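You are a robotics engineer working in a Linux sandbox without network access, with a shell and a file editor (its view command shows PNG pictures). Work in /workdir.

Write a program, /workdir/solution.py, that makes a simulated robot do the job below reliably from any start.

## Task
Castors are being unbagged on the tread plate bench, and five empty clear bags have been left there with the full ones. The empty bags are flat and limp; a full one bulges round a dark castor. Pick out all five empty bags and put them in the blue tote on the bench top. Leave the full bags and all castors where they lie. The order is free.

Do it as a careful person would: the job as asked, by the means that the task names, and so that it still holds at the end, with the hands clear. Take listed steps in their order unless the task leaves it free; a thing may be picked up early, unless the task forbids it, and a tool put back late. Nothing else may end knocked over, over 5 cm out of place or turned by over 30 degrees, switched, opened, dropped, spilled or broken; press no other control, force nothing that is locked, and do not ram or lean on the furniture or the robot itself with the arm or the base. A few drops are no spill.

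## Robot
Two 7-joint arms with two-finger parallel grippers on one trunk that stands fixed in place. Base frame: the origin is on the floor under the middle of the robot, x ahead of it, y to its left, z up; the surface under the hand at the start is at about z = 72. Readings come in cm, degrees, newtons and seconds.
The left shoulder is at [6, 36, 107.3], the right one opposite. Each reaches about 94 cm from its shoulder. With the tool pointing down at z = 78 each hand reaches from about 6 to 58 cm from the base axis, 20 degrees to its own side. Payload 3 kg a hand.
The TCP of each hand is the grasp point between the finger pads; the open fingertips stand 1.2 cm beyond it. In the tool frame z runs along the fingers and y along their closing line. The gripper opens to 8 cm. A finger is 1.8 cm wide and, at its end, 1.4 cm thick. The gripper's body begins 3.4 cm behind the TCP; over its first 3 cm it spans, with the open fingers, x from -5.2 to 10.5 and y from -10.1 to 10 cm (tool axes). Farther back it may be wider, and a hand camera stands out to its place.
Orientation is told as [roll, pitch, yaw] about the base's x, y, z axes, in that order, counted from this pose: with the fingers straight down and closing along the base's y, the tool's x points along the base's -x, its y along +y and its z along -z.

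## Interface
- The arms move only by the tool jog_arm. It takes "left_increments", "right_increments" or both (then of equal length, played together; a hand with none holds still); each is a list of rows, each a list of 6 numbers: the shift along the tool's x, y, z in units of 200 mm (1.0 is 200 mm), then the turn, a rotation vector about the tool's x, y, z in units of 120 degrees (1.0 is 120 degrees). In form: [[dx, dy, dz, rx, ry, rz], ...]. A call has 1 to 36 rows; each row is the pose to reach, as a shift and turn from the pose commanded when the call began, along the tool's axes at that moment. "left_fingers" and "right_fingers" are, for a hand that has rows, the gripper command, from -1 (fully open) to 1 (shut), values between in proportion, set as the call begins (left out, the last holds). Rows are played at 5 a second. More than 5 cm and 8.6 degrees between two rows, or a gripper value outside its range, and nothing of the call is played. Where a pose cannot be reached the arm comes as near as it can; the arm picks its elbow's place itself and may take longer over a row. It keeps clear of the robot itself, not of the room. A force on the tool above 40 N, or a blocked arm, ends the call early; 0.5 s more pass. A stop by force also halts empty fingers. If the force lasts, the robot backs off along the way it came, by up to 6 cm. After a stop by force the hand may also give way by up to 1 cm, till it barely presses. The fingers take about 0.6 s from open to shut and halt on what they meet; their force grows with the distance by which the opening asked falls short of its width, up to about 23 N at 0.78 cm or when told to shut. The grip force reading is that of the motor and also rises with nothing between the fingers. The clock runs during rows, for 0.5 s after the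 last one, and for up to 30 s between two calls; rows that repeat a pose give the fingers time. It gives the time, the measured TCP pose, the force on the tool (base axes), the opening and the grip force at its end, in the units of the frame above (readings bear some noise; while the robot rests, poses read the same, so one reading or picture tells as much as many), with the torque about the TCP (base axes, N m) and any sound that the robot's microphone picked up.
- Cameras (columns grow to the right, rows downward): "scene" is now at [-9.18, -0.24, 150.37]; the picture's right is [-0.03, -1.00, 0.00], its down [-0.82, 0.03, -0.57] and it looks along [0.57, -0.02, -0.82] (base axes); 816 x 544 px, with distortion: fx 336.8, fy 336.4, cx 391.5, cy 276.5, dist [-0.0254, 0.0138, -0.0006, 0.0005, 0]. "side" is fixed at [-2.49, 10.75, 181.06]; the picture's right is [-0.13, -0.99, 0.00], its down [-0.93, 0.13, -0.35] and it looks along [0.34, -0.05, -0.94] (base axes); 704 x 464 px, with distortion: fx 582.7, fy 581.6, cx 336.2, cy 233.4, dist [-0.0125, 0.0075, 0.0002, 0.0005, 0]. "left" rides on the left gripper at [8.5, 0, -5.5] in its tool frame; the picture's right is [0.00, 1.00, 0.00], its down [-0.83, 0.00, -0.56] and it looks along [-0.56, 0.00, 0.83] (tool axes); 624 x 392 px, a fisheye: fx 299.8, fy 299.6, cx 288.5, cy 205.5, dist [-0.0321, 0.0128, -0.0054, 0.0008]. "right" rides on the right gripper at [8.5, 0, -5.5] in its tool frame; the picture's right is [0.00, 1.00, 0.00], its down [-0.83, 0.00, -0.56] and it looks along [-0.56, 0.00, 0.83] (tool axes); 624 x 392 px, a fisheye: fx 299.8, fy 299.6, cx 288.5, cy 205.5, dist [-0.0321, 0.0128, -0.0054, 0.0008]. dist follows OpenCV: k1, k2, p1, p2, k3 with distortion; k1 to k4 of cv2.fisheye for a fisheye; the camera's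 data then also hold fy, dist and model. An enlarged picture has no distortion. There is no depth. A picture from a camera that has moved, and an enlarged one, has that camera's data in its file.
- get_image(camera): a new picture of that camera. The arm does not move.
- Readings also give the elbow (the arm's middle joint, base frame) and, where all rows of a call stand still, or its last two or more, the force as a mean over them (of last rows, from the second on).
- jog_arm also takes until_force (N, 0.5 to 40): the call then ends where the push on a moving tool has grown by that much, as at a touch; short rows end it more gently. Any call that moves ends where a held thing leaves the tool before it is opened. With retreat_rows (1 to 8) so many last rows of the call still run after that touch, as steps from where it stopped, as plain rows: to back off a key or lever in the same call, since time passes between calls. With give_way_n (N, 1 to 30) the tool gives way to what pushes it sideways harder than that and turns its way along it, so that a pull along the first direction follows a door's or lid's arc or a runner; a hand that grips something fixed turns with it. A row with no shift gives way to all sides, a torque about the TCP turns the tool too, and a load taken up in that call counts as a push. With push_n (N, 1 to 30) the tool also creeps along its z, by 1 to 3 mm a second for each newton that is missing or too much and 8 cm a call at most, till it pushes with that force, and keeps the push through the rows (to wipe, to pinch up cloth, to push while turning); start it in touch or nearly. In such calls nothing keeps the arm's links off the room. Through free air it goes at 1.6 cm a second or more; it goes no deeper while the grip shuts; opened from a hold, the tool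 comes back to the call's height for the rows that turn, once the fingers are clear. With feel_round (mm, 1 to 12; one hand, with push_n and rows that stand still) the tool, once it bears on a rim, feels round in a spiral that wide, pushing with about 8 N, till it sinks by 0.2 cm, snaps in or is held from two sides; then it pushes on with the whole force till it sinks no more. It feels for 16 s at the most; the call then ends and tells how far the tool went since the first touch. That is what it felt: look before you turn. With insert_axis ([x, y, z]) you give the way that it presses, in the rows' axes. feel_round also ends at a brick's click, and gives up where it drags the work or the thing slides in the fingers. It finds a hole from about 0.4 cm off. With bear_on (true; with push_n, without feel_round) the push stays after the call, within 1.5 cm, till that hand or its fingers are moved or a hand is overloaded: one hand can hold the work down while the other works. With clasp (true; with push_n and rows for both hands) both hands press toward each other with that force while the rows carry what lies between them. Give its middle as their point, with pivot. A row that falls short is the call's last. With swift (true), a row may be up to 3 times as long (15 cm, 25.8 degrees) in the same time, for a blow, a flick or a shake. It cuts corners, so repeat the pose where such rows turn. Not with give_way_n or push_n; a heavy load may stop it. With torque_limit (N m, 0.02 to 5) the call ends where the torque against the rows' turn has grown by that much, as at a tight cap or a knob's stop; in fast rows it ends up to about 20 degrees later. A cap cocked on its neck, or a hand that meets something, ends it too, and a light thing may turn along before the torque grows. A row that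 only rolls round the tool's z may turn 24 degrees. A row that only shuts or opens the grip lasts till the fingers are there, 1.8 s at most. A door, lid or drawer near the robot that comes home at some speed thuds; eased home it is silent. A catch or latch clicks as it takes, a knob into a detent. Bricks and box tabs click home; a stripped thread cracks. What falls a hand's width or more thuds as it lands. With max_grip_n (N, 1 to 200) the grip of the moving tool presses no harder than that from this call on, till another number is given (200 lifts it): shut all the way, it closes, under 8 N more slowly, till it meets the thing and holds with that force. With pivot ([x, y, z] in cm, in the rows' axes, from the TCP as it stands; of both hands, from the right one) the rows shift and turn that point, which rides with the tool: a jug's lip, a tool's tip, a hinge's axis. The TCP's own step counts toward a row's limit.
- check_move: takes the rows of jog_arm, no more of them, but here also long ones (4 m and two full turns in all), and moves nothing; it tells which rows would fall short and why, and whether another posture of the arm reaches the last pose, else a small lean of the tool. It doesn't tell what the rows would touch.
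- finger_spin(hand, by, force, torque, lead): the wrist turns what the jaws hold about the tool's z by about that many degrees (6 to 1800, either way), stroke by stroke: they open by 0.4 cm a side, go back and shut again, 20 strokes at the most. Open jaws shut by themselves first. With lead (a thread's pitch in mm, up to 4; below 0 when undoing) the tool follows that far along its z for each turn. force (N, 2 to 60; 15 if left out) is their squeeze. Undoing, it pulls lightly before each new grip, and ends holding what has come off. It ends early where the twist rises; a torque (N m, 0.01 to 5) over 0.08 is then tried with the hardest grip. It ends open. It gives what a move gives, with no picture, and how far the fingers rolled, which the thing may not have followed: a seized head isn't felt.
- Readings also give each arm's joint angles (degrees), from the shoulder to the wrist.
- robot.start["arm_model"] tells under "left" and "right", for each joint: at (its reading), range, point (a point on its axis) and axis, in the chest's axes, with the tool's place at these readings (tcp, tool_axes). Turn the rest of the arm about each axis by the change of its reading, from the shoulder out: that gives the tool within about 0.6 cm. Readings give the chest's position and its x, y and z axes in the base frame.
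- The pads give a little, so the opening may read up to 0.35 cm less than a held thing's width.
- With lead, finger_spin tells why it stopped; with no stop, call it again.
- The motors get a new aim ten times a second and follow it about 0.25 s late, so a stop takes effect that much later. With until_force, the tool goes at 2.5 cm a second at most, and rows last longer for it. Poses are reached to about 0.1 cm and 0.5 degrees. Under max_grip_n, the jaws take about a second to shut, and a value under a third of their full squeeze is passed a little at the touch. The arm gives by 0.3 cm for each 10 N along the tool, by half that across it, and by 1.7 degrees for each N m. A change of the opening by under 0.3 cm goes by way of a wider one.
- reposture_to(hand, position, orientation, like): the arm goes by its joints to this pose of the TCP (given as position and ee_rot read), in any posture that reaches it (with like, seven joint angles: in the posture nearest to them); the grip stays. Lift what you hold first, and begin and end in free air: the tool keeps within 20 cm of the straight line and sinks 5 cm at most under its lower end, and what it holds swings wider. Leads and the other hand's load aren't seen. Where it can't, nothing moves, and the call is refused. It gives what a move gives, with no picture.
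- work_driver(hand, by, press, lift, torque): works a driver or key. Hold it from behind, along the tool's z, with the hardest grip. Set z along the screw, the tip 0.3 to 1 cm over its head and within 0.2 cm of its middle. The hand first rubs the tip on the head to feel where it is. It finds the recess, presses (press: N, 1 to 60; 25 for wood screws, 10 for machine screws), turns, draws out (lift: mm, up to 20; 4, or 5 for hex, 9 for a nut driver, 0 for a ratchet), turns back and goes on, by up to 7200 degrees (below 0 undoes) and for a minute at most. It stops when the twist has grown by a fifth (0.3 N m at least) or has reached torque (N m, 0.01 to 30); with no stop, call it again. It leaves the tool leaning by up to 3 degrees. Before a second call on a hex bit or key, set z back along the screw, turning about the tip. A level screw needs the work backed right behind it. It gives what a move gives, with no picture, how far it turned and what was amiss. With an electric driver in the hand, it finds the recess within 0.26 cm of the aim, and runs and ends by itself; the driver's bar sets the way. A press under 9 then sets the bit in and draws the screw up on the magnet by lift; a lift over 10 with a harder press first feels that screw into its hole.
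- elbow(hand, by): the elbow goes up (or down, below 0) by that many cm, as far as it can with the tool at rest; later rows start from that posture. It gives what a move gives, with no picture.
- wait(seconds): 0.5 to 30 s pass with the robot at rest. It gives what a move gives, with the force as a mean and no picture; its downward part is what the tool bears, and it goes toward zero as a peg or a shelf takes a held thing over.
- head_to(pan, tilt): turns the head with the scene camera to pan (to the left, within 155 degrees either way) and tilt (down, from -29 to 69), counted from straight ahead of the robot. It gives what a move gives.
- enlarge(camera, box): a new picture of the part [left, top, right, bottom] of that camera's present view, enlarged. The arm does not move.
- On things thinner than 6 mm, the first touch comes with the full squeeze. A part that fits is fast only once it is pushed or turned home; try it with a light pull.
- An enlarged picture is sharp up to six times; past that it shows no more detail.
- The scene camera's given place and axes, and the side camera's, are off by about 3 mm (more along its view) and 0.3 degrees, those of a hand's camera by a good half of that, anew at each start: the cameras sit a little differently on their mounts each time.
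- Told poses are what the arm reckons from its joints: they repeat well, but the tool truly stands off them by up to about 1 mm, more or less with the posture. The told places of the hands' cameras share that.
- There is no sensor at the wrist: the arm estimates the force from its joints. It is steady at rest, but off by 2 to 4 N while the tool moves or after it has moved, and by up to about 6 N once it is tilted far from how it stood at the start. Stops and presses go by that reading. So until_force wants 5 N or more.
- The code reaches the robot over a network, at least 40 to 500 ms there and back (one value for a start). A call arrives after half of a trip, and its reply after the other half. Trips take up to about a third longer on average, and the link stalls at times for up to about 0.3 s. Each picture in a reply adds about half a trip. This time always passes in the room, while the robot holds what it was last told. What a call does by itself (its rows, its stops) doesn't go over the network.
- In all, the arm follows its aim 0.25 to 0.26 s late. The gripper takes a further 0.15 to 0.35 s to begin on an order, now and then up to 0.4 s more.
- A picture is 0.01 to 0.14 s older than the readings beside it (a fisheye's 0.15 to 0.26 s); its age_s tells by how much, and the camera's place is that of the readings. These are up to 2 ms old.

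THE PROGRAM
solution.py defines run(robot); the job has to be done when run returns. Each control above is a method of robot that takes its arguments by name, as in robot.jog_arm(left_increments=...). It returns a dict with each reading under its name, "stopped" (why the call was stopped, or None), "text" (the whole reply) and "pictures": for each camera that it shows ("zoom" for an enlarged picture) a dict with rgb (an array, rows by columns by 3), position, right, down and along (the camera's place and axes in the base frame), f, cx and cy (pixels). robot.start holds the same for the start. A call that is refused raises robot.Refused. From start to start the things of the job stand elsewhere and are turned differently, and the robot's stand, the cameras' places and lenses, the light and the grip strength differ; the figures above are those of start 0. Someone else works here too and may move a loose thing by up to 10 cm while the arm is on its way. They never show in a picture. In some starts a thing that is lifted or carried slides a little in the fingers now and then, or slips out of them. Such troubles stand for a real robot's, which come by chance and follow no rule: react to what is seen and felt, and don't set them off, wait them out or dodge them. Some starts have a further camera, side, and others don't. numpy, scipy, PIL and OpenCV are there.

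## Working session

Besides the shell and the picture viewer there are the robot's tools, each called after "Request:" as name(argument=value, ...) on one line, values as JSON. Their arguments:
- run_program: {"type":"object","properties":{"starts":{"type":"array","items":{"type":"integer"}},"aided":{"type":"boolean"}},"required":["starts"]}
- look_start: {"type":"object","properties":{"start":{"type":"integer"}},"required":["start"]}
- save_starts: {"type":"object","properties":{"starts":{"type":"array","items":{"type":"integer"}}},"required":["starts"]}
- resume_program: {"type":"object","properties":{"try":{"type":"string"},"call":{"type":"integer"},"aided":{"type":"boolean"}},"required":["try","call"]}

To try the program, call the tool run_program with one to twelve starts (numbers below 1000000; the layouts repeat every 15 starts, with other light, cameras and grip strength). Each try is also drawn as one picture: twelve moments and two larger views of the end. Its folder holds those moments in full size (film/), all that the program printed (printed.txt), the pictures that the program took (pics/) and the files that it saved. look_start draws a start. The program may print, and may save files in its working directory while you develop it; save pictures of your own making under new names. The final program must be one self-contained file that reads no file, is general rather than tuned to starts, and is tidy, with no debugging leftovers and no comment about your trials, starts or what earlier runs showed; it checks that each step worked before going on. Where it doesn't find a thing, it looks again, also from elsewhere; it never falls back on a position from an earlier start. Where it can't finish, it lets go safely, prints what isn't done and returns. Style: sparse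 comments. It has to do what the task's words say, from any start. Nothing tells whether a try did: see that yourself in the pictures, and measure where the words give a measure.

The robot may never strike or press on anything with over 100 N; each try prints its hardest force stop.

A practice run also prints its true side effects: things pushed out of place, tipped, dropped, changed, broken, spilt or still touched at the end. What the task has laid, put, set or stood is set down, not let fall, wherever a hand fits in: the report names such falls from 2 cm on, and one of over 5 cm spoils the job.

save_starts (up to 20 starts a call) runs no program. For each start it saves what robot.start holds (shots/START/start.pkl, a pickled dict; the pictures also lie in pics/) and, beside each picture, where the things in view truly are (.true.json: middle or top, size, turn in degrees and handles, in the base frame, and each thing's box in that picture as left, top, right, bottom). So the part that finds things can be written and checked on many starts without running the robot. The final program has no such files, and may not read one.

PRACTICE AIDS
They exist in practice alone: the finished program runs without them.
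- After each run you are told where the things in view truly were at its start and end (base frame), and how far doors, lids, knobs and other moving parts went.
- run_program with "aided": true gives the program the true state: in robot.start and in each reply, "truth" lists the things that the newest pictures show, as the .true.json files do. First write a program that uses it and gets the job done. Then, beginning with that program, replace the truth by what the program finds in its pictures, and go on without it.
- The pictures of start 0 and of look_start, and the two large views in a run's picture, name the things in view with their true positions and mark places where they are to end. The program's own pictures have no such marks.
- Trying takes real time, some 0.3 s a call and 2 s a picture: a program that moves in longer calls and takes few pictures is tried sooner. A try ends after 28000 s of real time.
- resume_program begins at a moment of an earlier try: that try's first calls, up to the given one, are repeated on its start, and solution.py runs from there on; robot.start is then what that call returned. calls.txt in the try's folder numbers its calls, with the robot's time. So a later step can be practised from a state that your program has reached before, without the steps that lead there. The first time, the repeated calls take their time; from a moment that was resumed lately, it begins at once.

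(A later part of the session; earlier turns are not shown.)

Request:
run_program(starts=[13,10,9,6,2], aided=true)

```text
start 13: the program ran to its end; ended at 214 s after 104 calls; force stops 0; side effects: none; picture: runs/006_start13/film.png
truly, at the start (base frame, cm): leftmost empty polythene bag of the heap middle [41.3, 6.8, 73.0]; blue tote middle [54.5, 35.9, 78.0], turned -90.0 degrees; empty polythene bag middle [31.6, -5.3, 72.9]; empty polythene bag middle [41.5, -18.8, 73.0]; empty polythene bag middle [31.7, -30.6, 72.9]; frontmost empty polythene bag of the heap middle [42.3, -38.7, 73.1]; full polythene bag middle [57.1, -23.9, 74.0]; castor wheel middle [57.6, -24.9, 73.6], turned to -0.0 degrees (shut 0.0, open 360.0); castor fork middle [59.5, -24.1, 74.0], turned to -2.2 degrees (shut 0.0, open 360.0); front left full polythene bag of the heap middle [58.0, 3.3, 74.1]; bagged castor middle [61.5, -23.8, 74.5], turned -95.0 degrees; castor wheel middle [57.0, 2.8, 73.6], turned to -0.1 degrees (shut 0.0, open 360.0); castor out of the front-row bag second from the ri middle [58.3, -35.2, 74.5], turned -89.0 degrees; front-row full polythene bag second from the right middle [57.3, -35.6, 74.0]; castor fork middle [56.4, -35.7, 74.0], turned to -2.6 degrees (shut 0.0, open 360.0); castor fork middle [57.8, 0.9, 74.0], turned to -1.6 degrees (shut 0.0, open 360.0)
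truly, at the end (base frame, cm): leftmost empty polythene bag of the heap middle [66.3, 34.3, 73.5]; blue tote middle [54.5, 35.9, 78.0], turned -90.0 degrees; empty polythene bag middle [46.6, 33.5, 73.3]; empty polythene bag middle [56.5, 30.7, 73.6]; empty polythene bag middle [51.1, 32.6, 74.7]; frontmost empty polythene bag of the heap middle [60.4, 40.8, 74.0]
truly, parts that move: castor wheel turns from 0 (shut) to 360 (open) degrees: -0 at the start, -0 to -0 on the way, -0 at the end; castor fork turns from 0 (shut) to 360 (open) degrees: -2.2 at the start, -2.2 to -2.2 on the way, -2.2 at the end; castor wheel turns from 0 (shut) to 360 (open) degrees: -0.1 at the start, -0.1 to -0.1 on the way, -0.1 at the end; castor fork turns from 0 (shut) to 360 (open) degrees: -2.6 at the start, -2.6 to -2.6 on the way, -2.6 at the end; castor fork turns from 0 (shut) to 360 (open) degrees: -1.6 at the start, -1.6 to -1.6 on the way, -1.6 at the end; castor fork turns from 0 (shut) to 360 (open) degrees: -1.9 at the start, -1.9 to -1.9 on the way, -1.9 at the end; castor wheel turns from 0 (shut) to 360 (open) degrees: -0.1 at the start, -0.1 to -0.1 on the way, -0.1 at the end; castor fork turns from 0 (shut) to 360 (open) degrees: -1.2 at the start, -1.4 to -1.2 on the way, -1.4 at the end

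start 10: the program ran to its end; ended at 221 s after 104 calls; force stops 0; side effects: none; picture: runs/006_start10/film.png
truly, at the start (base frame, cm): leftmost empty polythene bag of the heap middle [81.3, -28.2, 73.0]; blue tote middle [78.5, -2.0, 78.0], turned -90.0 degrees; empty polythene bag middle [71.6, -40.3, 72.9]; empty polythene bag middle [81.5, -53.8, 73.0]; empty polythene bag middle [71.7, -65.7, 72.9]; frontmost empty polythene bag of the heap middle [82.3, -73.7, 73.1]
truly, at the end (base frame, cm): leftmost empty polythene bag of the heap middle [76.9, 4.3, 73.0]; blue tote middle [78.5, -2.0, 78.0], turned -90.0 degrees; empty polythene bag middle [71.4, 7.6, 74.8]; empty polythene bag middle [78.0, 1.6, 74.1]; empty polythene bag middle [69.7, -1.0, 74.1]; frontmost empty polythene bag of the heap middle [78.8, -2.7, 74.4]
truly, parts that move: castor wheel turns from 0 (shut) to 360 (open) degrees: -0.1 at the start, -0.1 to -0.1 on the way, -0.1 at the end; castor fork turns from 0 (shut) to 360 (open) degrees: -1.6 at the start, -1.6 to -1.6 on the way, -1.6 at the end; castor fork turns from 0 (shut) to 360 (open) degrees: -1.2 at the start, -1.2 to -1.2 on the way, -1.2 at the end; castor wheel turns from 0 (shut) to 360 (open) degrees: -0 at the start, -0 to -0 on the way, -0 at the end; tool drawer slides from 0 (shut) to 340 (open) mm: 0 at the start, 0 to 0 on the way, 0 at the end; castor wheel turns from 0 (shut) to 360 (open) degrees: -0.4 at the start, -0.4 to -0.4 on the way, -0.4 at the end; castor wheel turns from 0 (shut) to 360 (open) degrees: -0.1 at the start, -0.1 to -0.1 on the way, -0.1 at the end; castor fork turns from 0 (shut) to 360 (open) degrees: -1.6 at the start, -1.6 to -1.6 on the way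, -1.6 at the end

start 9: the program ran to its end; ended at 249 s after 134 calls; force stops 3, the hardest at 40 N; side effects: none; picture: runs/006_start9/film.png
truly, at the start (base frame, cm): leftmost empty polythene bag of the heap middle [36.3, 51.8, 73.0]; blue tote middle [35.7, 80.2, 78.0], turned 84.0 degrees; empty polythene bag middle [26.6, 39.7, 72.9]; empty polythene bag middle [36.5, 26.2, 73.0]; empty polythene bag middle [26.7, 14.4, 72.9]; frontmost empty polythene bag of the heap middle [37.3, 6.3, 73.1]; full polythene bag middle [51.3, -1.8, 74.0]; bagged castor middle [50.0, -2.2, 74.5], turned 90.0 degrees; castor fork middle [52.0, -1.7, 74.0], turned to -1.5 degrees (shut 0.0, open 360.0); castor wheel middle [53.8, -0.8, 73.6], turned to -0.1 degrees (shut 0.0, open 360.0); castor out of the front-row bag second from the ri middle [53.3, 9.8, 74.5], turned -89.0 degrees; full polythene bag middle [65.8, -3.6, 74.2]; front-row full polythene bag second from the right middle [52.3, 9.4, 74.0]; castor fork middle [51.4, 9.3, 74.0], turned to -2.6 degrees (shut 0.0, open 360.0); castor fork middle [68.3, -3.7, 74.0], turned to -2.1 degrees (shut 0.0, open 360.0); castor wheel middle [66.5, -4.6, 73.6], turned to -0.0 degrees (shut 0.0, open 360.0)
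truly, at the end (base frame, cm): leftmost empty polythene bag of the heap middle [34.1, 80.9, 75.1]; blue tote middle [35.7, 80.2, 78.0], turned 84.0 degrees; empty polythene bag middle [44.3, 76.0, 74.5]; empty polythene bag middle [35.2, 85.0, 72.9]; empty polythene bag middle [38.1, 85.7, 74.1]; frontmost empty polythene bag of the heap middle [41.4, 76.7, 73.1]; left open welder voltage knob middle [20.9, -70.3, 78.5], turned to 0.0 degrees (shut 0.0, open 270.0); left open welder feed lever middle [35.3, -62.6, 79.1], turned to 0.0 degrees (shut 0.0, open 75.0); left open welder pressure arm middle [30.8, -61.7, 75.9], turned to 0.5 degrees (shut 0.0, open 40.0)
truly, parts that move: castor fork turns from 0 (shut) to 360 (open) degrees: -1.5 at the start, -1.5 to -1.5 on the way, -1.5 at the end; castor wheel turns from 0 (shut) to 360 (open) degrees: -0.1 at the start, -0.1 to -0.1 on the way, -0.1 at the end; castor fork turns from 0 (shut) to 360 (open) degrees: -2.6 at the start, -2.7 to -2.6 on the way, -2.7 at the end; castor fork turns from 0 (shut) to 360 (open) degrees: -2.1 at the start, -2.1 to -2.1 on the way, -2.1 at the end; castor wheel turns from 0 (shut) to 360 (open) degrees: -0 at the start, -0 to -0 on the way, -0 at the end; castor fork turns from 0 (shut) to 360 (open) degrees: -1.6 at the start, -1.6 to -1.6 on the way, -1.6 at the end; castor wheel turns from 0 (shut) to 360 (open) degrees: -0.1 at the start, -0.1 to -0.1 on the way, -0.1 at the end; castor fork turns from 0 (shut) to 360 (open) degrees: -1.2 at the start, -1.2 to -1.2 on the way, -1.2 at the end

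start 6: the program ran to its end; ended at 206 s after 98 calls; force stops 4, the hardest at 40 N; side effects: none; picture: runs/006_start6/film.png
truly, at the start (base frame, cm): leftmost empty polythene bag of the heap middle [36.3, 61.8, 73.0]; blue tote middle [47.0, 91.4, 78.0], turned 92.0 degrees; empty polythene bag middle [26.6, 49.7, 72.9]; empty polythene bag middle [36.5, 36.2, 73.0]; empty polythene bag middle [26.7, 24.3, 72.9]; frontmost empty polythene bag of the heap middle [37.3, 16.3, 73.1]; bagged castor middle [51.0, 45.5, 74.5], turned -5.0 degrees; full polythene bag middle [51.4, 43.9, 74.0]; castor fork middle [51.3, 43.5, 74.0], turned to -1.2 degrees (shut 0.0, open 360.0); castor wheel middle [52.1, 41.6, 73.6], turned to -0.0 degrees (shut 0.0, open 360.0); castor out of the front left bag of the heap middle [53.1, 54.0, 74.5], turned 176.0 degrees; bagged castor middle [50.0, 7.8, 74.5], turned 90.0 degrees; full polythene bag middle [51.3, 8.2, 74.0]; castor fork middle [52.8, 55.9, 74.0], turned to -1.6 degrees (shut 0.0, open 360.0); castor fork middle [52.0, 8.3, 74.0], turned to -1.5 degrees (shut 0.0, open 360.0); front left full polythene bag of the heap middle [53.1, 58.3, 74.1]
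truly, at the end (base frame, cm): leftmost empty polythene bag of the heap middle [39.9, 94.1, 73.2]; blue tote middle [47.0, 91.4, 78.0], turned 92.0 degrees; empty polythene bag middle [57.9, 91.1, 73.4]; empty polythene bag middle [45.1, 95.9, 74.3]; empty polythene bag middle [40.6, 91.7, 75.4]; frontmost empty polythene bag of the heap middle [50.7, 93.2, 74.2]; left open welder voltage knob middle [20.9, -60.3, 78.5], turned to 0.0 degrees (shut 0.0, open 270.0)
truly, parts that move: castor fork turns from 0 (shut) to 360 (open) degrees: -1.2 at the start, -1.2 to -1.2 on the way, -1.2 at the end; castor wheel turns from 0 (shut) to 360 (open) degrees: -0 at the start, -0 to -0 on the way, -0 at the end; castor fork turns from 0 (shut) to 360 (open) degrees: -1.6 at the start, -1.6 to -1.6 on the way, -1.6 at the end; castor fork turns from 0 (shut) to 360 (open) degrees: -1.5 at the start, -1.5 to -1.5 on the way, -1.5 at the end; castor wheel turns from 0 (shut) to 360 (open) degrees: -0 at the start, -0 to -0 on the way, -0 at the end; castor wheel turns from 0 (shut) to 360 (open) degrees: -0.1 at the start, -0.1 to -0.1 on the way, -0.1 at the end; tool drawer slides from 0 (shut) to 340 (open) mm: 0 at the start, 0 to 0 on the way, 0 at the end; castor fork turns from 0 (shut) to 360 (open) degrees: -1.9 at the start, -1.9 to -1.9 on the way, -1.9 at the end

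start 2: the program ran to its end; ended at 228 s after 125 calls; force stops 1, the hardest at 40 N; side effects: none; picture: runs/006_start2/film.png
truly, at the start (base frame, cm): leftmost empty polythene bag of the heap middle [41.3, -3.2, 73.0]; blue tote middle [47.2, 24.7, 78.0], turned -90.0 degrees; empty polythene bag middle [31.6, -15.3, 72.9]; empty polythene bag middle [41.5, -28.8, 73.0]; empty polythene bag middle [31.7, -40.7, 72.9]; frontmost empty polythene bag of the heap middle [42.3, -48.7, 73.1]; full polythene bag middle [57.1, -33.9, 74.0]; castor wheel middle [57.6, -34.9, 73.6], turned to -0.0 degrees (shut 0.0, open 360.0); full polythene bag middle [56.4, -21.1, 74.0]; castor fork middle [59.5, -34.2, 74.0], turned to -2.2 degrees (shut 0.0, open 360.0); castor fork middle [56.3, -21.5, 74.0], turned to -1.2 degrees (shut 0.0, open 360.0); bagged castor middle [56.0, -19.5, 74.5], turned -5.0 degrees; castor wheel middle [57.0, -23.4, 73.6], turned to -0.0 degrees (shut 0.0, open 360.0); bagged castor middle [61.5, -33.8, 74.5], turned -95.0 degrees; front-row full polythene bag second from the right middle [57.2, -45.6, 74.0]; castor wheel middle [54.6, -46.7, 73.6], turned to -0.4 degrees (shut 0.0, open 360.0)
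truly, at the end (base frame, cm): leftmost empty polythene bag of the heap middle [33.9, 29.5, 73.2]; blue tote middle [47.2, 24.7, 78.0], turned -90.0 degrees; empty polythene bag middle [40.1, 25.4, 73.2]; empty polythene bag middle [34.3, 23.0, 74.5]; empty polythene bag middle [39.3, 29.7, 75.0]; frontmost empty polythene bag of the heap middle [48.1, 25.1, 74.1]
truly, parts that move: castor wheel turns from 0 (shut) to 360 (open) degrees: -0 at the start, -0 to -0 on the way, -0 at the end; castor fork turns from 0 (shut) to 360 (open) degrees: -2.2 at the start, -2.2 to -2.2 on the way, -2.2 at the end; castor fork turns from 0 (shut) to 360 (open) degrees: -1.2 at the start, -1.2 to -1.2 on the way, -1.2 at the end; castor wheel turns from 0 (shut) to 360 (open) degrees: -0 at the start, -0 to -0 on the way, -0 at the end; castor wheel turns from 0 (shut) to 360 (open) degrees: -0.4 at the start, -0.4 to -0.4 on the way, -0.4 at the end; castor wheel turns from 0 (shut) to 360 (open) degrees: -0.1 at the start, -0.1 to -0.1 on the way, -0.1 at the end; castor fork turns from 0 (shut) to 360 (open) degrees: -1.6 at the start, -1.6 to -1.6 on the way, -1.6 at the end; tool drawer slides from 0 (shut) to 340 (open) mm: 0 at the start, 0 to 0 on the way, 0 at the end
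```

```bash
cd /workdir; cat > dev/ev.sh <<'E'
for d in "$@"; do echo "== $d"; grep -v "changed by as much as was asked" $d/printed.txt | grep "stopped\|!!\|False\|None\|fall short\|search\|reposture\|Stopped\|Not done\|All five\|Error\|put_back" | grep -v "TRUTH\|# survey\|# use" | cut -c1-${W:-300}; done
E
sh dev/ev.sh runs/006_*; grep -A1 push_n runs/006_start13/printed.txt | cut -c1-170
```

```text
== runs/006_start10
# search [] -> True 
# put_back [] -> None 
All five empty bags are in the tote.
== runs/006_start13
# search [] -> True 
# put_back [] -> None 
All five empty bags are in the tote.
== runs/006_start2
# search [] -> True 
 109 jog_arm {'push_n': 8.0, 'right': 1, 'right_fingers': 1.0} (5s) t196.5 [31.72, -41.32, 73.65] [-0.1, 21.5, 18.2] F[0.6, -0.7, 0.3] gap 3.94/0.1 stopped in row 1 (right hand): the force on the tool passed its limit at 40 N (the readings are from after the stop); the commanded pose is now the meas
 110 jog_arm {'right': 1, 'right_fingers': 1.0} (3s) t197.3 [31.7, -41.33, 73.6] [-0.1, 21.5, 18.2] F[-1.6, -1.1, 6.3] gap 0.52/1.2  !!stops so far: 1, the hardest at 40 N
 111 jog_arm {'right': 11} (9s) t200.0 [39.87, -38.54, 95.0] [0.2, 22.1, 18.3] F[-0.5, -1.2, 0.8] gap 0.16/20.6  !!stops so far: 1, the hardest at 40 N
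 113 jog_arm {'right': 21} (18s) t205.1 [42.72, 28.99, 94.9] [-0.3, -0.1, 89.9] F[0.7, -1.1, -1.0] gap 0.16/21.2  !!stops so far: 1, the hardest at 40 N
 117 jog_arm {'right': 4} (5s) t208.8 [42.34, 28.94, 86.94] [-0.1, 0.2, 90.2] F[-0.1, -0.6, -0.2] gap 0.16/21.1  !!stops so far: 1, the hardest at 40 N
 118 jog_arm {'until_force': 6.0, 'right': 22} (26s) t214.4 [42.31, 29.0, 74.81] [-0.1, 0.2, 90.2] F[-0.5, 0.3, 0.8] gap 0.16/21.0  !!stops so far: 1, the hardest at 40 N
 119 jog_arm {'right': 1, 'right_fingers': -1.0} (9s) t216.0 [42.31, 29.0, 74.82] [0.0, 0.2, 90.2] F[-0.5, 0.4, 0.9] gap 7.96/0.1  !!stops so far: 1, the hardest at 40 N
 120 jog_arm {'right': 8} (8s) t218.2 [42.33, 28.95, 95.07] [-0.1, 0.1, 90.1] F[1.1, -0.6, -0.1] gap 7.96/0.1  !!stops so far: 1, the hardest at 40 N
 122 jog_arm {'right': 16} (4s) t222.1 [33.71, -20.16, 107.74] [0.5, 0.1, 12.3] F[1.3, 0.6, -0.2] gap 7.96/0.0  !!stops so far: 1, the hardest at 40 N
 123 jog_arm {'right': 16} (3s) t226.0 [24.23, -67.15, 120.34] [-0.1, -0.1, -59.9] F[0.0, -1.0, -1.4] gap 7.96/0.0  !!stops so far: 1, the hardest at 40 N
# put_back [] -> None 
All five empty bags are in the tote.
== runs/006_start6
 28 jog_arm {'push_n': 8.0, 'left': 1, 'left_fingers': 1.0} (3s) t56.5 [36.59, 36.35, 73.43] [0.0, 7.4, 15.9] F[-0.2, -1.1, 2.4] gap 4.51/0.2 stopped in row 1 (left hand): the force on the tool passed its limit at 40 N (the readings are from after the stop); the commanded pose is now the measured on
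 29 jog_arm {'left': 1, 'left_fingers': 1.0} (7s) t58.1 [36.61, 36.32, 73.45] [0.0, 7.4, 15.9] F[0.9, -1.7, 2.7] gap 0.11/31.7  !!stops so far: 1, the hardest at 40 N
 30 jog_arm {'left': 10} (10s) t60.8 [39.38, 37.23, 94.94] [0.0, 7.8, 15.9] F[0.1, -1.5, 0.8] gap 0.11/31.5  !!stops so far: 1, the hardest at 40 N
 32 jog_arm {'left': 21} (18s) t66.1 [50.01, 95.4, 94.96] [0.2, 0.1, 90.9] F[0.3, -1.8, 2.8] gap 0.11/32.4  !!stops so far: 1, the hardest at 40 N
 35 jog_arm {'left': 4} (5s) t68.2 [49.8, 95.54, 86.93] [0.1, 0.0, 91.4] F[1.2, -1.3, 2.2] gap 0.11/32.3  !!stops so far: 1, the hardest at 40 N
 36 jog_arm {'until_force': 6.0, 'left': 22} (23s) t73.9 [49.75, 95.46, 74.8] [0.1, 0.0, 91.4] F[1.4, -0.6, 1.4] gap 0.11/31.8  !!stops so far: 1, the hardest at 40 N
 37 jog_arm {'left': 1, 'left_fingers': -1.0} (7s) t75.6 [49.75, 95.46, 74.8] [0.1, 0.0, 91.3] F[0.9, -0.2, 2.3] gap 7.99/0.1  !!stops so far: 1, the hardest at 40 N
 38 jog_arm {'left': 8} (8s) t77.8 [49.69, 95.42, 95.06] [0.1, 0.0, 91.3] F[0.5, 0.0, 1.2] gap 7.99/0.0  !!stops so far: 1, the hardest at 40 N
 40 jog_arm {'left': 12, 'left_fingers': -0.375} (6s) t82.8 [30.28, 52.33, 94.81] [0.1, 21.9, 33.9] F[-1.5, -0.4, 1.1] gap 5.51/0.0  !!stops so far: 1, the hardest at 40 N
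 43 jog_arm {'left': 6, 'left_fingers': -0.375} (3s) t86.0 [29.84, 54.09, 87.01] [-0.3, 21.9, 49.4] F[0.2, -1.2, 1.6] gap 5.51/0.1  !!stops so far: 1, the hardest at 40 N
 44 jog_arm {'until_force': 6.0, 'left': 15} (4s) t90.2 [27.81, 51.51, 78.8] [0.0, 21.9, 49.2] F[-0.7, -0.5, 4.1] gap 5.51/0.1  !!stops so far: 1, the hardest at 40 N
 45 jog_arm {'until_force': 6.0, 'left': 14} (7s) t93.4 [26.43, 49.95, 73.56] [0.0, 21.9, 49.2] F[-0.1, -1.1, 2.2] gap 5.51/0.1 stopped in row 12 (left hand): the force on the tool passed its limit at 40 N (the readings are from after the stop); the commanded pose is now the measured one !!stops so 
 46 jog_arm {'push_n': 8.0, 'left': 1, 'left_fingers': 1.0} (7s) t94.9 [26.41, 49.89, 73.56] [0.0, 21.8, 49.2] F[0.2, -2.1, 5.9] gap 3.1/0.0  !!stops so far: 2, the hardest at 40 N
 47 jog_arm {'left': 1, 'left_fingers': 1.0} (4s) t96.0 [26.4, 49.92, 73.57] [-0.1, 22.0, 49.1] F[-1.4, -0.1, 3.3] gap 0.16/32.0 stopped in row 1 (left hand): the force on the tool passed its limit at 40 N (the readings are from after the stop); the commanded pose is now the measured one !!stops so 
 48 jog_arm {'left': 11} (9s) t98.9 [32.06, 56.53, 94.96] [-0.1, 22.0, 49.1] F[-1.2, -1.7, 1.0] gap 0.16/32.2  !!stops so far: 3, the hardest at 40 N
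 50 jog_arm {'left': 16} (12s) t103.9 [55.77, 91.63, 95.06] [0.0, 0.1, 1.5] F[0.5, -1.0, 0.9] gap 0.16/31.3  !!stops so far: 3, the hardest at 40 N
 53 jog_arm {'left': 4} (6s) t106.7 [56.44, 91.82, 86.85] [0.0, 0.2, 1.0] F[0.6, 0.0, 1.5] gap 0.16/31.9  !!stops so far: 3, the hardest at 40 N
 54 jog_arm {'until_force': 6.0, 'left': 22} (18s) t112.4 [56.39, 91.89, 74.87] [0.0, -0.2, 1.4] F[1.3, 0.3, 2.4] gap 0.16/31.9  !!stops so far: 3, the hardest at 40 N
 55 jog_arm {'left': 1, 'left_fingers': -1.0} (5s) t114.0 [56.39, 91.88, 74.86] [0.0, -0.2, 1.4] F[2.4, -0.2, 2.2] gap 7.99/0.1  !!stops so far: 3, the hardest at 40 N
 56 jog_arm {'left': 8} (3s) t116.3 [56.33, 91.88, 95.08] [0.1, -0.2, 1.5] F[-0.6, 0.1, 1.1] gap 7.99/0.0  !!stops so far: 3, the hardest at 40 N
 58 jog_arm {'left': 21, 'left_fingers': -0.375} (5s) t122.6 [29.04, 16.7, 95.03] [0.3, 29.9, -73.5] F[1.8, 0.8, 3.2] gap 5.51/0.1  !!stops so far: 3, the hardest at 40 N
 61 jog_arm {'left': 6, 'left_fingers': -0.375} (1s) t125.1 [28.76, 16.33, 87.03] [-0.1, 30.1, -74.9] F[0.3, -0.7, 1.9] gap 5.51/0.1  !!stops so far: 3, the hardest at 40 N
 62 jog_arm {'until_force': 6.0, 'left': 16} (3s) t129.4 [27.71, 20.79, 78.93] [-0.1, 30.1, -75.0] F[-0.4, -1.3, 1.7] gap 5.51/0.0  !!stops so far: 3, the hardest at 40 N
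 64 jog_arm {'push_n': 8.0, 'left': 1, 'left_fingers': 1.0} (6s) t134.9 [26.87, 23.74, 73.64] [-0.1, 30.0, -74.9] F[-0.4, 0.5, 1.7] gap 2.4/0.0 stopped in row 1 (left hand): the force on the tool passed its limit at 40 N (the readings are from after the stop); the commanded pose is now the measured 
 65 jog_arm {'left': 1, 'left_fingers': 1.0} (2s) t135.7 [26.84, 23.76, 73.63] [-0.1, 30.0, -74.9] F[-0.1, 0.9, 2.5] gap 0.16/31.4  !!stops so far: 4, the hardest at 40 N
 66 jog_arm {'left': 12} (7s) t138.8 [30.02, 11.92, 95.0] [-0.1, 30.0, -74.9] F[-0.7, 1.0, 1.4] gap 0.16/32.2  !!stops so far: 4, the hardest at 40 N
 68 jog_arm {'left': 16} (10s) t143.0 [34.52, 56.12, 94.99] [0.0, 11.9, 23.4] F[-0.6, -1.4, 1.3] gap 0.16/32.5  !!stops so far: 4, the hardest at 40 N
 69 jog_arm {'left': 15} (10s) t146.7 [42.91, 92.49, 94.88] [0.2, 0.0, 91.2] F[1.6, 0.2, 1.4] gap 0.16/32.3  !!stops so far: 4, the hardest at 40 N
 72 jog_arm {'left': 4} (5s) t149.1 [42.37, 92.55, 86.96] [0.2, 0.0, 91.3] F[1.0, -0.2, 0.4] gap 0.16/31.9  !!stops so far: 4, the hardest at 40 N
 73 jog_arm {'until_force': 6.0, 'left': 22} (24s) t154.7 [42.36, 92.59, 74.81] [-0.3, 0.2, 91.3] F[0.3, -0.1, 1.5] gap 0.16/31.7  !!stops so far: 4, the hardest at 40 N
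 74 jog_arm {'left': 1, 'left_fingers': -1.0} (7s) t156.6 [42.36, 92.59, 74.85] [-0.3, 0.2, 91.2] F[-0.3, -0.2, 1.6] gap 7.99/0.0  !!stops so far: 4, the hardest at 40 N
 75 jog_arm {'left': 8} (9s) t158.8 [42.42, 92.61, 95.03] [0.2, 0.1, 91.2] F[1.3, -0.8, 1.5] gap 7.99/0.0  !!stops so far: 4, the hardest at 40 N
 77 jog_arm {'left': 19, 'left_fingers': -0.375} (5s) t164.6 [34.12, 18.31, 94.99] [0.3, -0.4, -32.3] F[0.3, 1.2, 2.6] gap 5.48/0.0  !!stops so far: 4, the hardest at 40 N
 80 jog_arm {'left': 4, 'left_fingers': -0.375} (2s) t166.7 [36.94, 16.8, 87.0] [-0.3, 0.1, -31.8] F[0.3, -0.4, 2.6] gap 5.48/0.1  !!stops so far: 4, the hardest at 40 N
 81 jog_arm {'until_force': 6.0, 'left': 14} (3s) t170.6 [36.92, 16.77, 78.81] [0.2, 0.1, -31.8] F[0.0, -0.7, 3.4] gap 5.48/0.1  !!stops so far: 4, the hardest at 40 N
 83 jog_arm {'push_n': 8.0, 'left': 1, 'left_fingers': 1.0} (20s) t179.4 [37.0, 16.8, 73.3] [0.0, 0.2, -31.5] F[0.2, -0.6, 4.9] gap 0.19/7.7  !!stops so far: 4, the hardest at 40 N
 84 jog_arm {'left': 1, 'left_fingers': 1.0} (4s) t180.2 [37.0, 16.8, 73.3] [0.0, 0.2, -31.5] F[-0.2, -0.5, 4.8] gap 0.19/8.1  !!stops so far: 4, the hardest at 40 N
 85 jog_arm {'left': 10} (10s) t182.9 [36.94, 16.81, 94.88] [-0.3, 0.0, -32.1] F[0.3, 0.1, 0.8] gap 0.19/7.9  !!stops so far: 4, the hardest at 40 N
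 87 jog_arm {'left': 14} (12s) t186.7 [36.81, 63.29, 95.0] [-0.2, -0.2, 50.1] F[0.7, -2.7, 1.5] gap 0.19/7.9  !!stops so far: 4, the hardest at 40 N
 88 jog_arm {'left': 13} (12s) t189.9 [51.32, 92.81, 94.99] [0.1, -0.1, 91.2] F[0.4, -0.4, 2.2] gap 0.19/8.1  !!stops so far: 4, the hardest at 40 N
 91 jog_arm {'left': 4} (7s) t192.2 [51.23, 92.31, 87.04] [0.1, 0.0, 92.7] F[0.5, 0.4, 1.6] gap 0.19/8.0  !!stops so far: 4, the hardest at 40 N
 92 jog_arm {'until_force': 6.0, 'left': 22} (33s) t197.9 [51.4, 92.34, 74.77] [0.1, 0.0, 92.6] F[-0.4, -0.6, 3.0] gap 0.19/7.8  !!stops so far: 4, the hardest at 40 N
 93 jog_arm {'left': 1, 'left_fingers': -1.0} (15s) t199.4 [51.41, 92.34, 74.79] [0.1, 0.0, 92.6] F[0.1, 0.0, 2.5] gap 7.99/0.1  !!stops so far: 4, the hardest at 40 N
 94 jog_arm {'left': 8} (10s) t201.6 [51.34, 92.35, 95.0] [0.1, 0.0, 92.7] F[0.3, -0.4, 1.8] gap 7.99/0.0  !!stops so far: 4, the hardest at 40 N
 96 jog_arm {'left': 11} (3s) t204.7 [23.79, 67.28, 119.91] [-0.5, -0.3, 59.7] F[1.3, -0.8, 2.2] gap 7.99/0.0  !!stops so far: 4, the hardest at 40 N
# put_back [] -> None 
All five empty bags are in the tote.
== runs/006_start9
 26 jog_arm {'until_force': 6.0, 'left': 14} (13s) t58.8 [27.23, 14.17, 73.53] [-0.1, 15.0, -90.9] F[1.2, -0.3, 5.8] gap 5.51/0.1 stopped in row 12 (left hand): the force on the tool passed its limit at 40 N (the readings are from after the stop); the commanded pose is now the measured one !!stops s
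 27 jog_arm {'push_n': 8.0, 'left': 1, 'left_fingers': 1.0} (13s) t61.6 [27.23, 14.19, 73.53] [-0.2, 14.8, -91.0] F[2.1, -1.1, 5.0] gap 0.18/18.4 stopped in row 1 (left hand): the force on the tool passed its limit at 40 N (the readings are from after the stop); the commanded pose is now the measure
 28 jog_arm {'left': 1, 'left_fingers': 1.0} (5s) t62.4 [27.23, 14.19, 73.54] [-0.2, 14.8, -91.0] F[2.7, -1.1, 2.2] gap 0.18/18.5  !!stops so far: 2, the hardest at 40 N
 29 jog_arm {'left': 10} (11s) t65.0 [27.07, 8.46, 95.0] [0.0, 15.0, -91.0] F[1.9, -0.2, 0.6] gap 0.18/18.2  !!stops so far: 2, the hardest at 40 N
 31 jog_arm {'left': 15} (16s) t69.0 [35.23, 48.75, 94.96] [-0.4, 6.3, 9.8] F[1.2, -1.3, 1.3] gap 0.18/18.8  !!stops so far: 2, the hardest at 40 N
 32 jog_arm {'left': 15} (16s) t72.5 [39.63, 83.95, 95.09] [0.0, -0.1, 83.0] F[1.6, -1.3, 0.0] gap 0.18/18.3  !!stops so far: 2, the hardest at 40 N
 35 jog_arm {'left': 4} (6s) t74.4 [39.06, 83.22, 86.99] [0.0, -0.1, 82.9] F[0.3, 0.4, 1.1] gap 0.18/18.7  !!stops so far: 2, the hardest at 40 N
 36 jog_arm {'until_force': 6.0, 'left': 22} (25s) t80.1 [38.95, 83.25, 74.82] [-0.1, -0.1, 82.9] F[1.6, -0.5, 1.9] gap 0.18/18.4  !!stops so far: 2, the hardest at 40 N
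 37 jog_arm {'left': 1, 'left_fingers': -1.0} (9s) t81.9 [38.95, 83.24, 74.84] [-0.1, -0.1, 83.3] F[1.1, -0.7, 1.2] gap 7.96/0.1  !!stops so far: 2, the hardest at 40 N
 38 jog_arm {'left': 8} (6s) t84.0 [39.0, 83.25, 95.04] [-0.1, -0.1, 83.3] F[1.9, -0.7, 1.5] gap 7.96/0.1  !!stops so far: 2, the hardest at 40 N
 40 jog_arm {'left': 19, 'left_fingers': -0.375} (6s) t89.7 [34.03, 8.8, 95.0] [0.0, 0.1, -27.7] F[1.3, -1.2, 1.4] gap 5.55/0.1  !!stops so far: 2, the hardest at 40 N
 43 jog_arm {'left': 6, 'left_fingers': -0.375} (1s) t92.1 [37.14, 6.73, 86.98] [-0.3, 0.0, -43.2] F[-0.2, -1.1, 0.6] gap 5.55/0.0  !!stops so far: 2, the hardest at 40 N
 44 jog_arm {'until_force': 6.0, 'left': 14} (3s) t96.0 [37.18, 6.78, 78.79] [0.2, 0.1, -43.2] F[2.5, -0.5, 0.4] gap 5.55/0.0  !!stops so far: 2, the hardest at 40 N
 46 jog_arm {'push_n': 8.0, 'left': 1, 'left_fingers': 1.0} (10s) t101.3 [37.19, 6.72, 73.33] [0.0, -0.1, -43.2] F[0.9, 0.4, 8.4] gap 0.18/19.9  !!stops so far: 2, the hardest at 40 N
 47 jog_arm {'left': 1, 'left_fingers': 1.0} (3s) t102.1 [37.19, 6.72, 73.33] [0.0, -0.1, -43.2] F[0.8, 0.1, 8.9] gap 0.18/20.4  !!stops so far: 2, the hardest at 40 N
 48 jog_arm {'left': 10} (7s) t104.7 [37.13, 6.82, 94.7] [0.0, 0.0, -43.1] F[1.2, -0.3, 0.6] gap 0.18/19.6  !!stops so far: 2, the hardest at 40 N
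 50 jog_arm {'left': 24} (19s) t110.4 [40.07, 80.16, 95.02] [0.1, -0.2, 83.2] F[-0.4, -0.1, 2.7] gap 0.18/19.8  !!stops so far: 2, the hardest at 40 N
 53 jog_arm {'left': 4} (5s) t112.3 [40.17, 79.93, 87.04] [0.2, 0.0, 83.2] F[1.3, -1.6, 1.3] gap 0.18/20.0  !!stops so far: 2, the hardest at 40 N
 54 jog_arm {'until_force': 6.0, 'left': 22} (21s) t118.0 [40.13, 80.05, 74.81] [-0.3, 0.3, 83.2] F[0.3, -0.4, 1.6] gap 0.18/20.0  !!stops so far: 2, the hardest at 40 N
 55 jog_arm {'left': 1, 'left_fingers': -1.0} (7s) t119.6 [40.14, 80.05, 74.81] [-0.3, 0.3, 83.1] F[0.3, -0.2, 1.7] gap 7.99/0.2  !!stops so far: 2, the hardest at 40 N
 56 jog_arm {'left': 8} (4s) t121.8 [40.18, 80.03, 94.99] [0.1, 0.1, 83.1] F[2.0, -1.2, -0.5] gap 7.99/0.0  !!stops so far: 2, the hardest at 40 N
 58 jog_arm {'left': 9} (2s) t124.4 [24.02, 67.31, 120.04] [-0.3, -0.1, 60.1] F[2.5, -1.0, 0.6] gap 7.99/0.0  !!stops so far: 2, the hardest at 40 N
 59 jog_arm {'right': 2} (2s) t125.4 [24.05, -67.13, 119.95] [-0.1, 0.0, -59.8] F[-1.2, -0.9, 1.0] gap 7.99/0.1  !!stops so far: 2, the hardest at 40 N
 66 jog_arm {'left': 5} (1s) t133.3 [32.15, 54.31, 113.9] [0.2, 0.1, 34.8] F[1.2, -0.1, 0.7] gap 7.99/0.0  !!stops so far: 2, the hardest at 40 N
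# search [] -> True 
 68 jog_arm {'left': 6, 'left_fingers': -0.375} (2s) t136.2 [35.86, 51.57, 95.03] [0.1, 8.1, 58.6] F[2.0, -1.8, 2.1] gap 5.48/0.0  !!stops so far: 2, the hardest at 40 N
 73 jog_arm {'left': 5, 'left_fingers': -0.375} (2s) t140.9 [36.62, 52.2, 87.02] [-0.3, -0.2, 57.8] F[1.3, -1.1, 2.1] gap 5.48/0.0  !!stops so far: 2, the hardest at 40 N
 74 jog_arm {'until_force': 6.0, 'left': 14} (3s) t144.8 [36.57, 52.21, 78.8] [0.2, -0.2, 57.8] F[0.4, -0.6, 2.7] gap 5.48/0.0  !!stops so far: 2, the hardest at 40 N
 76 jog_arm {'push_n': 8.0, 'left': 1, 'left_fingers': 1.0} (10s) t150.6 [36.59, 52.27, 73.36] [-0.1, 0.0, 57.8] F[1.2, -1.5, 2.8] gap 0.18/13.5  !!stops so far: 2, the hardest at 40 N
 77 jog_arm {'left': 1, 'left_fingers': 1.0} (3s) t151.4 [36.65, 52.33, 73.39] [-0.1, 0.0, 57.8] F[1.3, -0.3, 0.8] gap 0.18/13.2 stopped in row 1 (left hand): the force on the tool passed its limit at 40 N (the readings are from after the stop); the commanded pose is now the measured one !!stops so 
 78 jog_arm {'left': 10} (9s) t154.0 [36.5, 52.11, 94.97] [-0.1, 0.0, 57.8] F[1.7, 0.2, 0.7] gap 0.18/13.7  !!stops so far: 3, the hardest at 40 N
 80 jog_arm {'left': 11} (9s) t157.3 [32.16, 82.3, 95.0] [-0.1, -0.1, 82.8] F[1.8, -1.8, 1.6] gap 0.18/13.7  !!stops so far: 3, the hardest at 40 N
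 83 jog_arm {'left': 4} (5s) t159.2 [31.15, 81.52, 86.95] [-0.1, 0.2, 84.0] F[1.3, -0.8, 0.5] gap 0.18/13.5  !!stops so far: 3, the hardest at 40 N
 84 jog_arm {'until_force': 6.0, 'left': 22} (20s) t164.8 [31.14, 81.61, 74.85] [0.2, -0.4, 84.5] F[-0.9, -1.1, 1.5] gap 0.18/13.7  !!stops so far: 3, the hardest at 40 N
 85 jog_arm {'left': 1, 'left_fingers': -1.0} (6s) t166.2 [31.14, 81.6, 74.87] [0.2, -0.4, 84.5] F[-1.0, -0.9, 1.7] gap 7.99/0.0  !!stops so far: 3, the hardest at 40 N
 86 jog_arm {'left': 8} (9s) t168.4 [31.12, 81.48, 94.95] [0.2, -0.4, 84.5] F[2.2, 0.2, 0.8] gap 7.99/0.0  !!stops so far: 3, the hardest at 40 N
 88 jog_arm {'left': 8} (2s) t170.8 [23.93, 67.36, 120.04] [-0.2, -0.1, 60.3] F[2.2, 0.1, 1.9] gap 7.99/0.1  !!stops so far: 3, the hardest at 40 N
 89 jog_arm {'right': 2} (1s) t171.8 [24.05, -67.14, 119.95] [-0.1, 0.0, -59.8] F[-1.3, 0.9, -0.8] gap 7.99/0.1  !!stops so far: 3, the hardest at 40 N
 96 jog_arm {'left': 5} (2s) t179.8 [32.17, 54.24, 114.01] [-0.1, 0.1, 34.9] F[1.5, 0.6, 2.0] gap 7.99/0.1  !!stops so far: 3, the hardest at 40 N
 98 jog_arm {'left': 8} (3s) t182.3 [37.51, 30.44, 114.04] [0.0, 0.1, -10.0] F[1.5, 0.1, 1.8] gap 7.99/0.2  !!stops so far: 3, the hardest at 40 N
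 100 jog_arm {'left': 8} (2s) t184.8 [27.72, 4.89, 113.98] [0.1, 0.2, -55.0] F[1.8, -0.3, 0.7] gap 7.99/0.1  !!stops so far: 3, the hardest at 40 N
 102 jog_arm {'left': 9} (3s) t187.6 [62.28, 9.77, 114.11] [0.0, -0.2, -24.9] F[1.3, -1.1, 2.0] gap 7.99/0.0  !!stops so far: 3, the hardest at 40 N
 104 jog_arm {'left': 10} (3s) t190.4 [65.21, 46.46, 113.87] [-0.1, 0.1, 9.8] F[1.3, -0.6, 0.2] gap 7.99/0.0  !!stops so far: 3, the hardest at 40 N
 106 jog_arm {'left': 12} (3s) t193.7 [23.9, 67.09, 119.96] [0.0, 0.0, 60.1] F[1.4, -0.4, 1.5] gap 7.99/0.1  !!stops so far: 3, the hardest at 40 N
 107 jog_arm {'right': 5} (2s) t195.3 [32.23, -54.4, 113.98] [0.1, 0.0, -35.2] F[0.2, -1.6, 0.2] gap 7.99/0.1  !!stops so far: 3, the hardest at 40 N
 109 jog_arm {'right': 8} (2s) t197.8 [37.58, -30.41, 114.04] [0.0, -0.2, 10.1] F[-0.3, 0.2, 1.9] gap 7.99/0.0  !!stops so far: 3, the hardest at 40 N
 111 jog_arm {'right': 8} (3s) t200.2 [27.82, -4.87, 113.96] [0.3, 0.3, 54.9] F[-0.7, -0.5, 0.4] gap 7.99/0.0  !!stops so far: 3, the hardest at 40 N
# search [] -> True 
 113 jog_arm {'right': 24} (8s) t206.9 [23.94, -67.23, 120.0] [0.3, -0.1, -59.9] F[-0.9, 0.5, -0.9] gap 7.99/0.0  !!stops so far: 3, the hardest at 40 N
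 114 jog_arm {'left': 16, 'left_fingers': -0.375} (4s) t210.7 [35.76, 31.25, 94.99] [0.0, 36.2, -38.2] F[0.9, -1.2, 4.0] gap 5.48/0.0  !!stops so far: 3, the hardest at 40 N
 117 jog_arm {'left': 5, 'left_fingers': -0.375} (2s) t212.9 [34.86, 34.26, 86.94] [0.0, 35.8, -34.1] F[1.6, -0.9, 3.1] gap 5.48/0.1  !!stops so far: 3, the hardest at 40 N
 118 jog_arm {'until_force': 6.0, 'left': 17} (6s) t217.2 [30.41, 37.59, 79.14] [0.0, 35.8, -34.1] F[1.2, -1.1, 3.0] gap 5.48/0.1  !!stops so far: 3, the hardest at 40 N
 120 jog_arm {'push_n': 8.0, 'left': 1, 'left_fingers': 1.0} (11s) t223.6 [26.97, 39.92, 73.66] [0.1, 35.8, -34.1] F[0.9, -1.5, 3.0] gap 0.18/19.6  !!stops so far: 3, the hardest at 40 N
 121 jog_arm {'left': 1, 'left_fingers': 1.0} (4s) t224.4 [26.97, 39.95, 73.61] [0.1, 35.8, -34.0] F[1.9, -1.8, 8.3] gap 0.18/20.1  !!stops so far: 3, the hardest at 40 N
 122 jog_arm {'left': 12} (9s) t227.4 [39.56, 31.2, 94.9] [0.1, 35.8, -34.0] F[0.2, -1.3, 1.6] gap 0.18/19.8  !!stops so far: 3, the hardest at 40 N
 124 jog_arm {'left': 16} (11s) t231.6 [44.62, 79.24, 94.92] [-0.2, 0.1, -5.8] F[1.7, -0.1, 0.2] gap 0.18/20.3  !!stops so far: 3, the hardest at 40 N
 128 jog_arm {'left': 4} (4s) t235.8 [44.24, 79.11, 87.02] [0.0, 0.1, -6.2] F[0.8, -0.8, 1.2] gap 0.18/19.7  !!stops so far: 3, the hardest at 40 N
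 129 jog_arm {'until_force': 6.0, 'left': 22} (20s) t241.5 [44.27, 79.18, 74.77] [0.0, 0.1, -6.2] F[2.9, -1.9, 2.5] gap 0.18/20.3  !!stops so far: 3, the hardest at 40 N
 130 jog_arm {'left': 1, 'left_fingers': -1.0} (8s) t243.3 [44.28, 79.18, 74.79] [0.0, 0.1, -6.2] F[2.3, -1.9, 2.1] gap 7.96/0.1  !!stops so far: 3, the hardest at 40 N
 131 jog_arm {'left': 8} (4s) t245.5 [44.22, 79.13, 94.97] [0.1, 0.1, -6.2] F[1.6, -1.7, 0.1] gap 7.96/0.0  !!stops so far: 3, the hardest at 40 N
 133 jog_arm {'left': 11} (2s) t248.5 [24.01, 67.25, 119.94] [-0.2, -0.1, 59.8] F[2.4, -1.3, 0.5] gap 7.96/0.0  !!stops so far: 3, the hardest at 40 N
# put_back [] -> None 
All five empty bags are in the tote.
 10 jog_arm {'push_n': 8.0, 'left': 1, 'left_fingers': 1.0} (11s) t20.9 [41.52, 7.01, 73.35] [0.2, -0.2, 6.0] F[-0.7, 0.0, 8.1] gap 0.16/40.4 
 11 jog_arm {'left': 1, 'left_fingers': 1.0} (5s) t21.7 [41.52, 7.0, 73.35] [0.2, -0.2, 6.0] F[-0.7, 0.1, 8.1] gap 0.16/40.9 
--
 28 jog_arm {'push_n': 8.0, 'left': 1, 'left_fingers': 1.0} (15s) t56.8 [31.76, -5.4, 73.35] [0.1, -0.4, -73.0] F[-0.2, 1.9, 8.6] gap 0.18/40.8 
 29 jog_arm {'left': 1, 'left_fingers': 1.0} (5s) t57.6 [31.76, -5.4, 73.35] [0.1, -0.4, -73.0] F[-0.3, 2.0, 8.4] gap 0.16/41.1 
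--
 46 jog_arm {'push_n': 8.0, 'left': 1, 'left_fingers': 1.0} (14s) t92.6 [41.9, -17.59, 73.45] [0.1, -8.2, -71.1] F[-1.8, 0.4, 7.7] gap 0.18/41.2 
 47 jog_arm {'left': 1, 'left_fingers': 1.0} (4s) t93.4 [41.9, -17.59, 73.45] [0.1, -8.2, -71.1] F[-1.7, 0.4, 7.7] gap 0.18/40.9 
--
 65 jog_arm {'push_n': 8.0, 'left': 1, 'left_fingers': 1.0} (8s) t135.0 [42.44, -37.56, 73.58] [0.0, -19.9, -48.8] F[-2.5, 3.6, 8.1] gap 0.18/40.8 
 66 jog_arm {'left': 1, 'left_fingers': 1.0} (2s) t135.8 [42.44, -37.56, 73.58] [0.0, -20.0, -48.8] F[-2.4, 3.4, 7.8] gap 0.18/41.1 
--
 89 jog_arm {'push_n': 8.0, 'left': 1, 'left_fingers': 1.0} (11s) t184.5 [31.71, -31.22, 73.36] [0.3, -0.1, -99.1] F[-2.0, 2.1, 8.0] gap 0.16/41.3 
 90 jog_arm {'left': 1, 'left_fingers': 1.0} (3s) t185.3 [31.71, -31.23, 73.36] [0.3, -0.1, -99.1] F[-2.1, 2.5, 8.2] gap 0.16/41.3 
```

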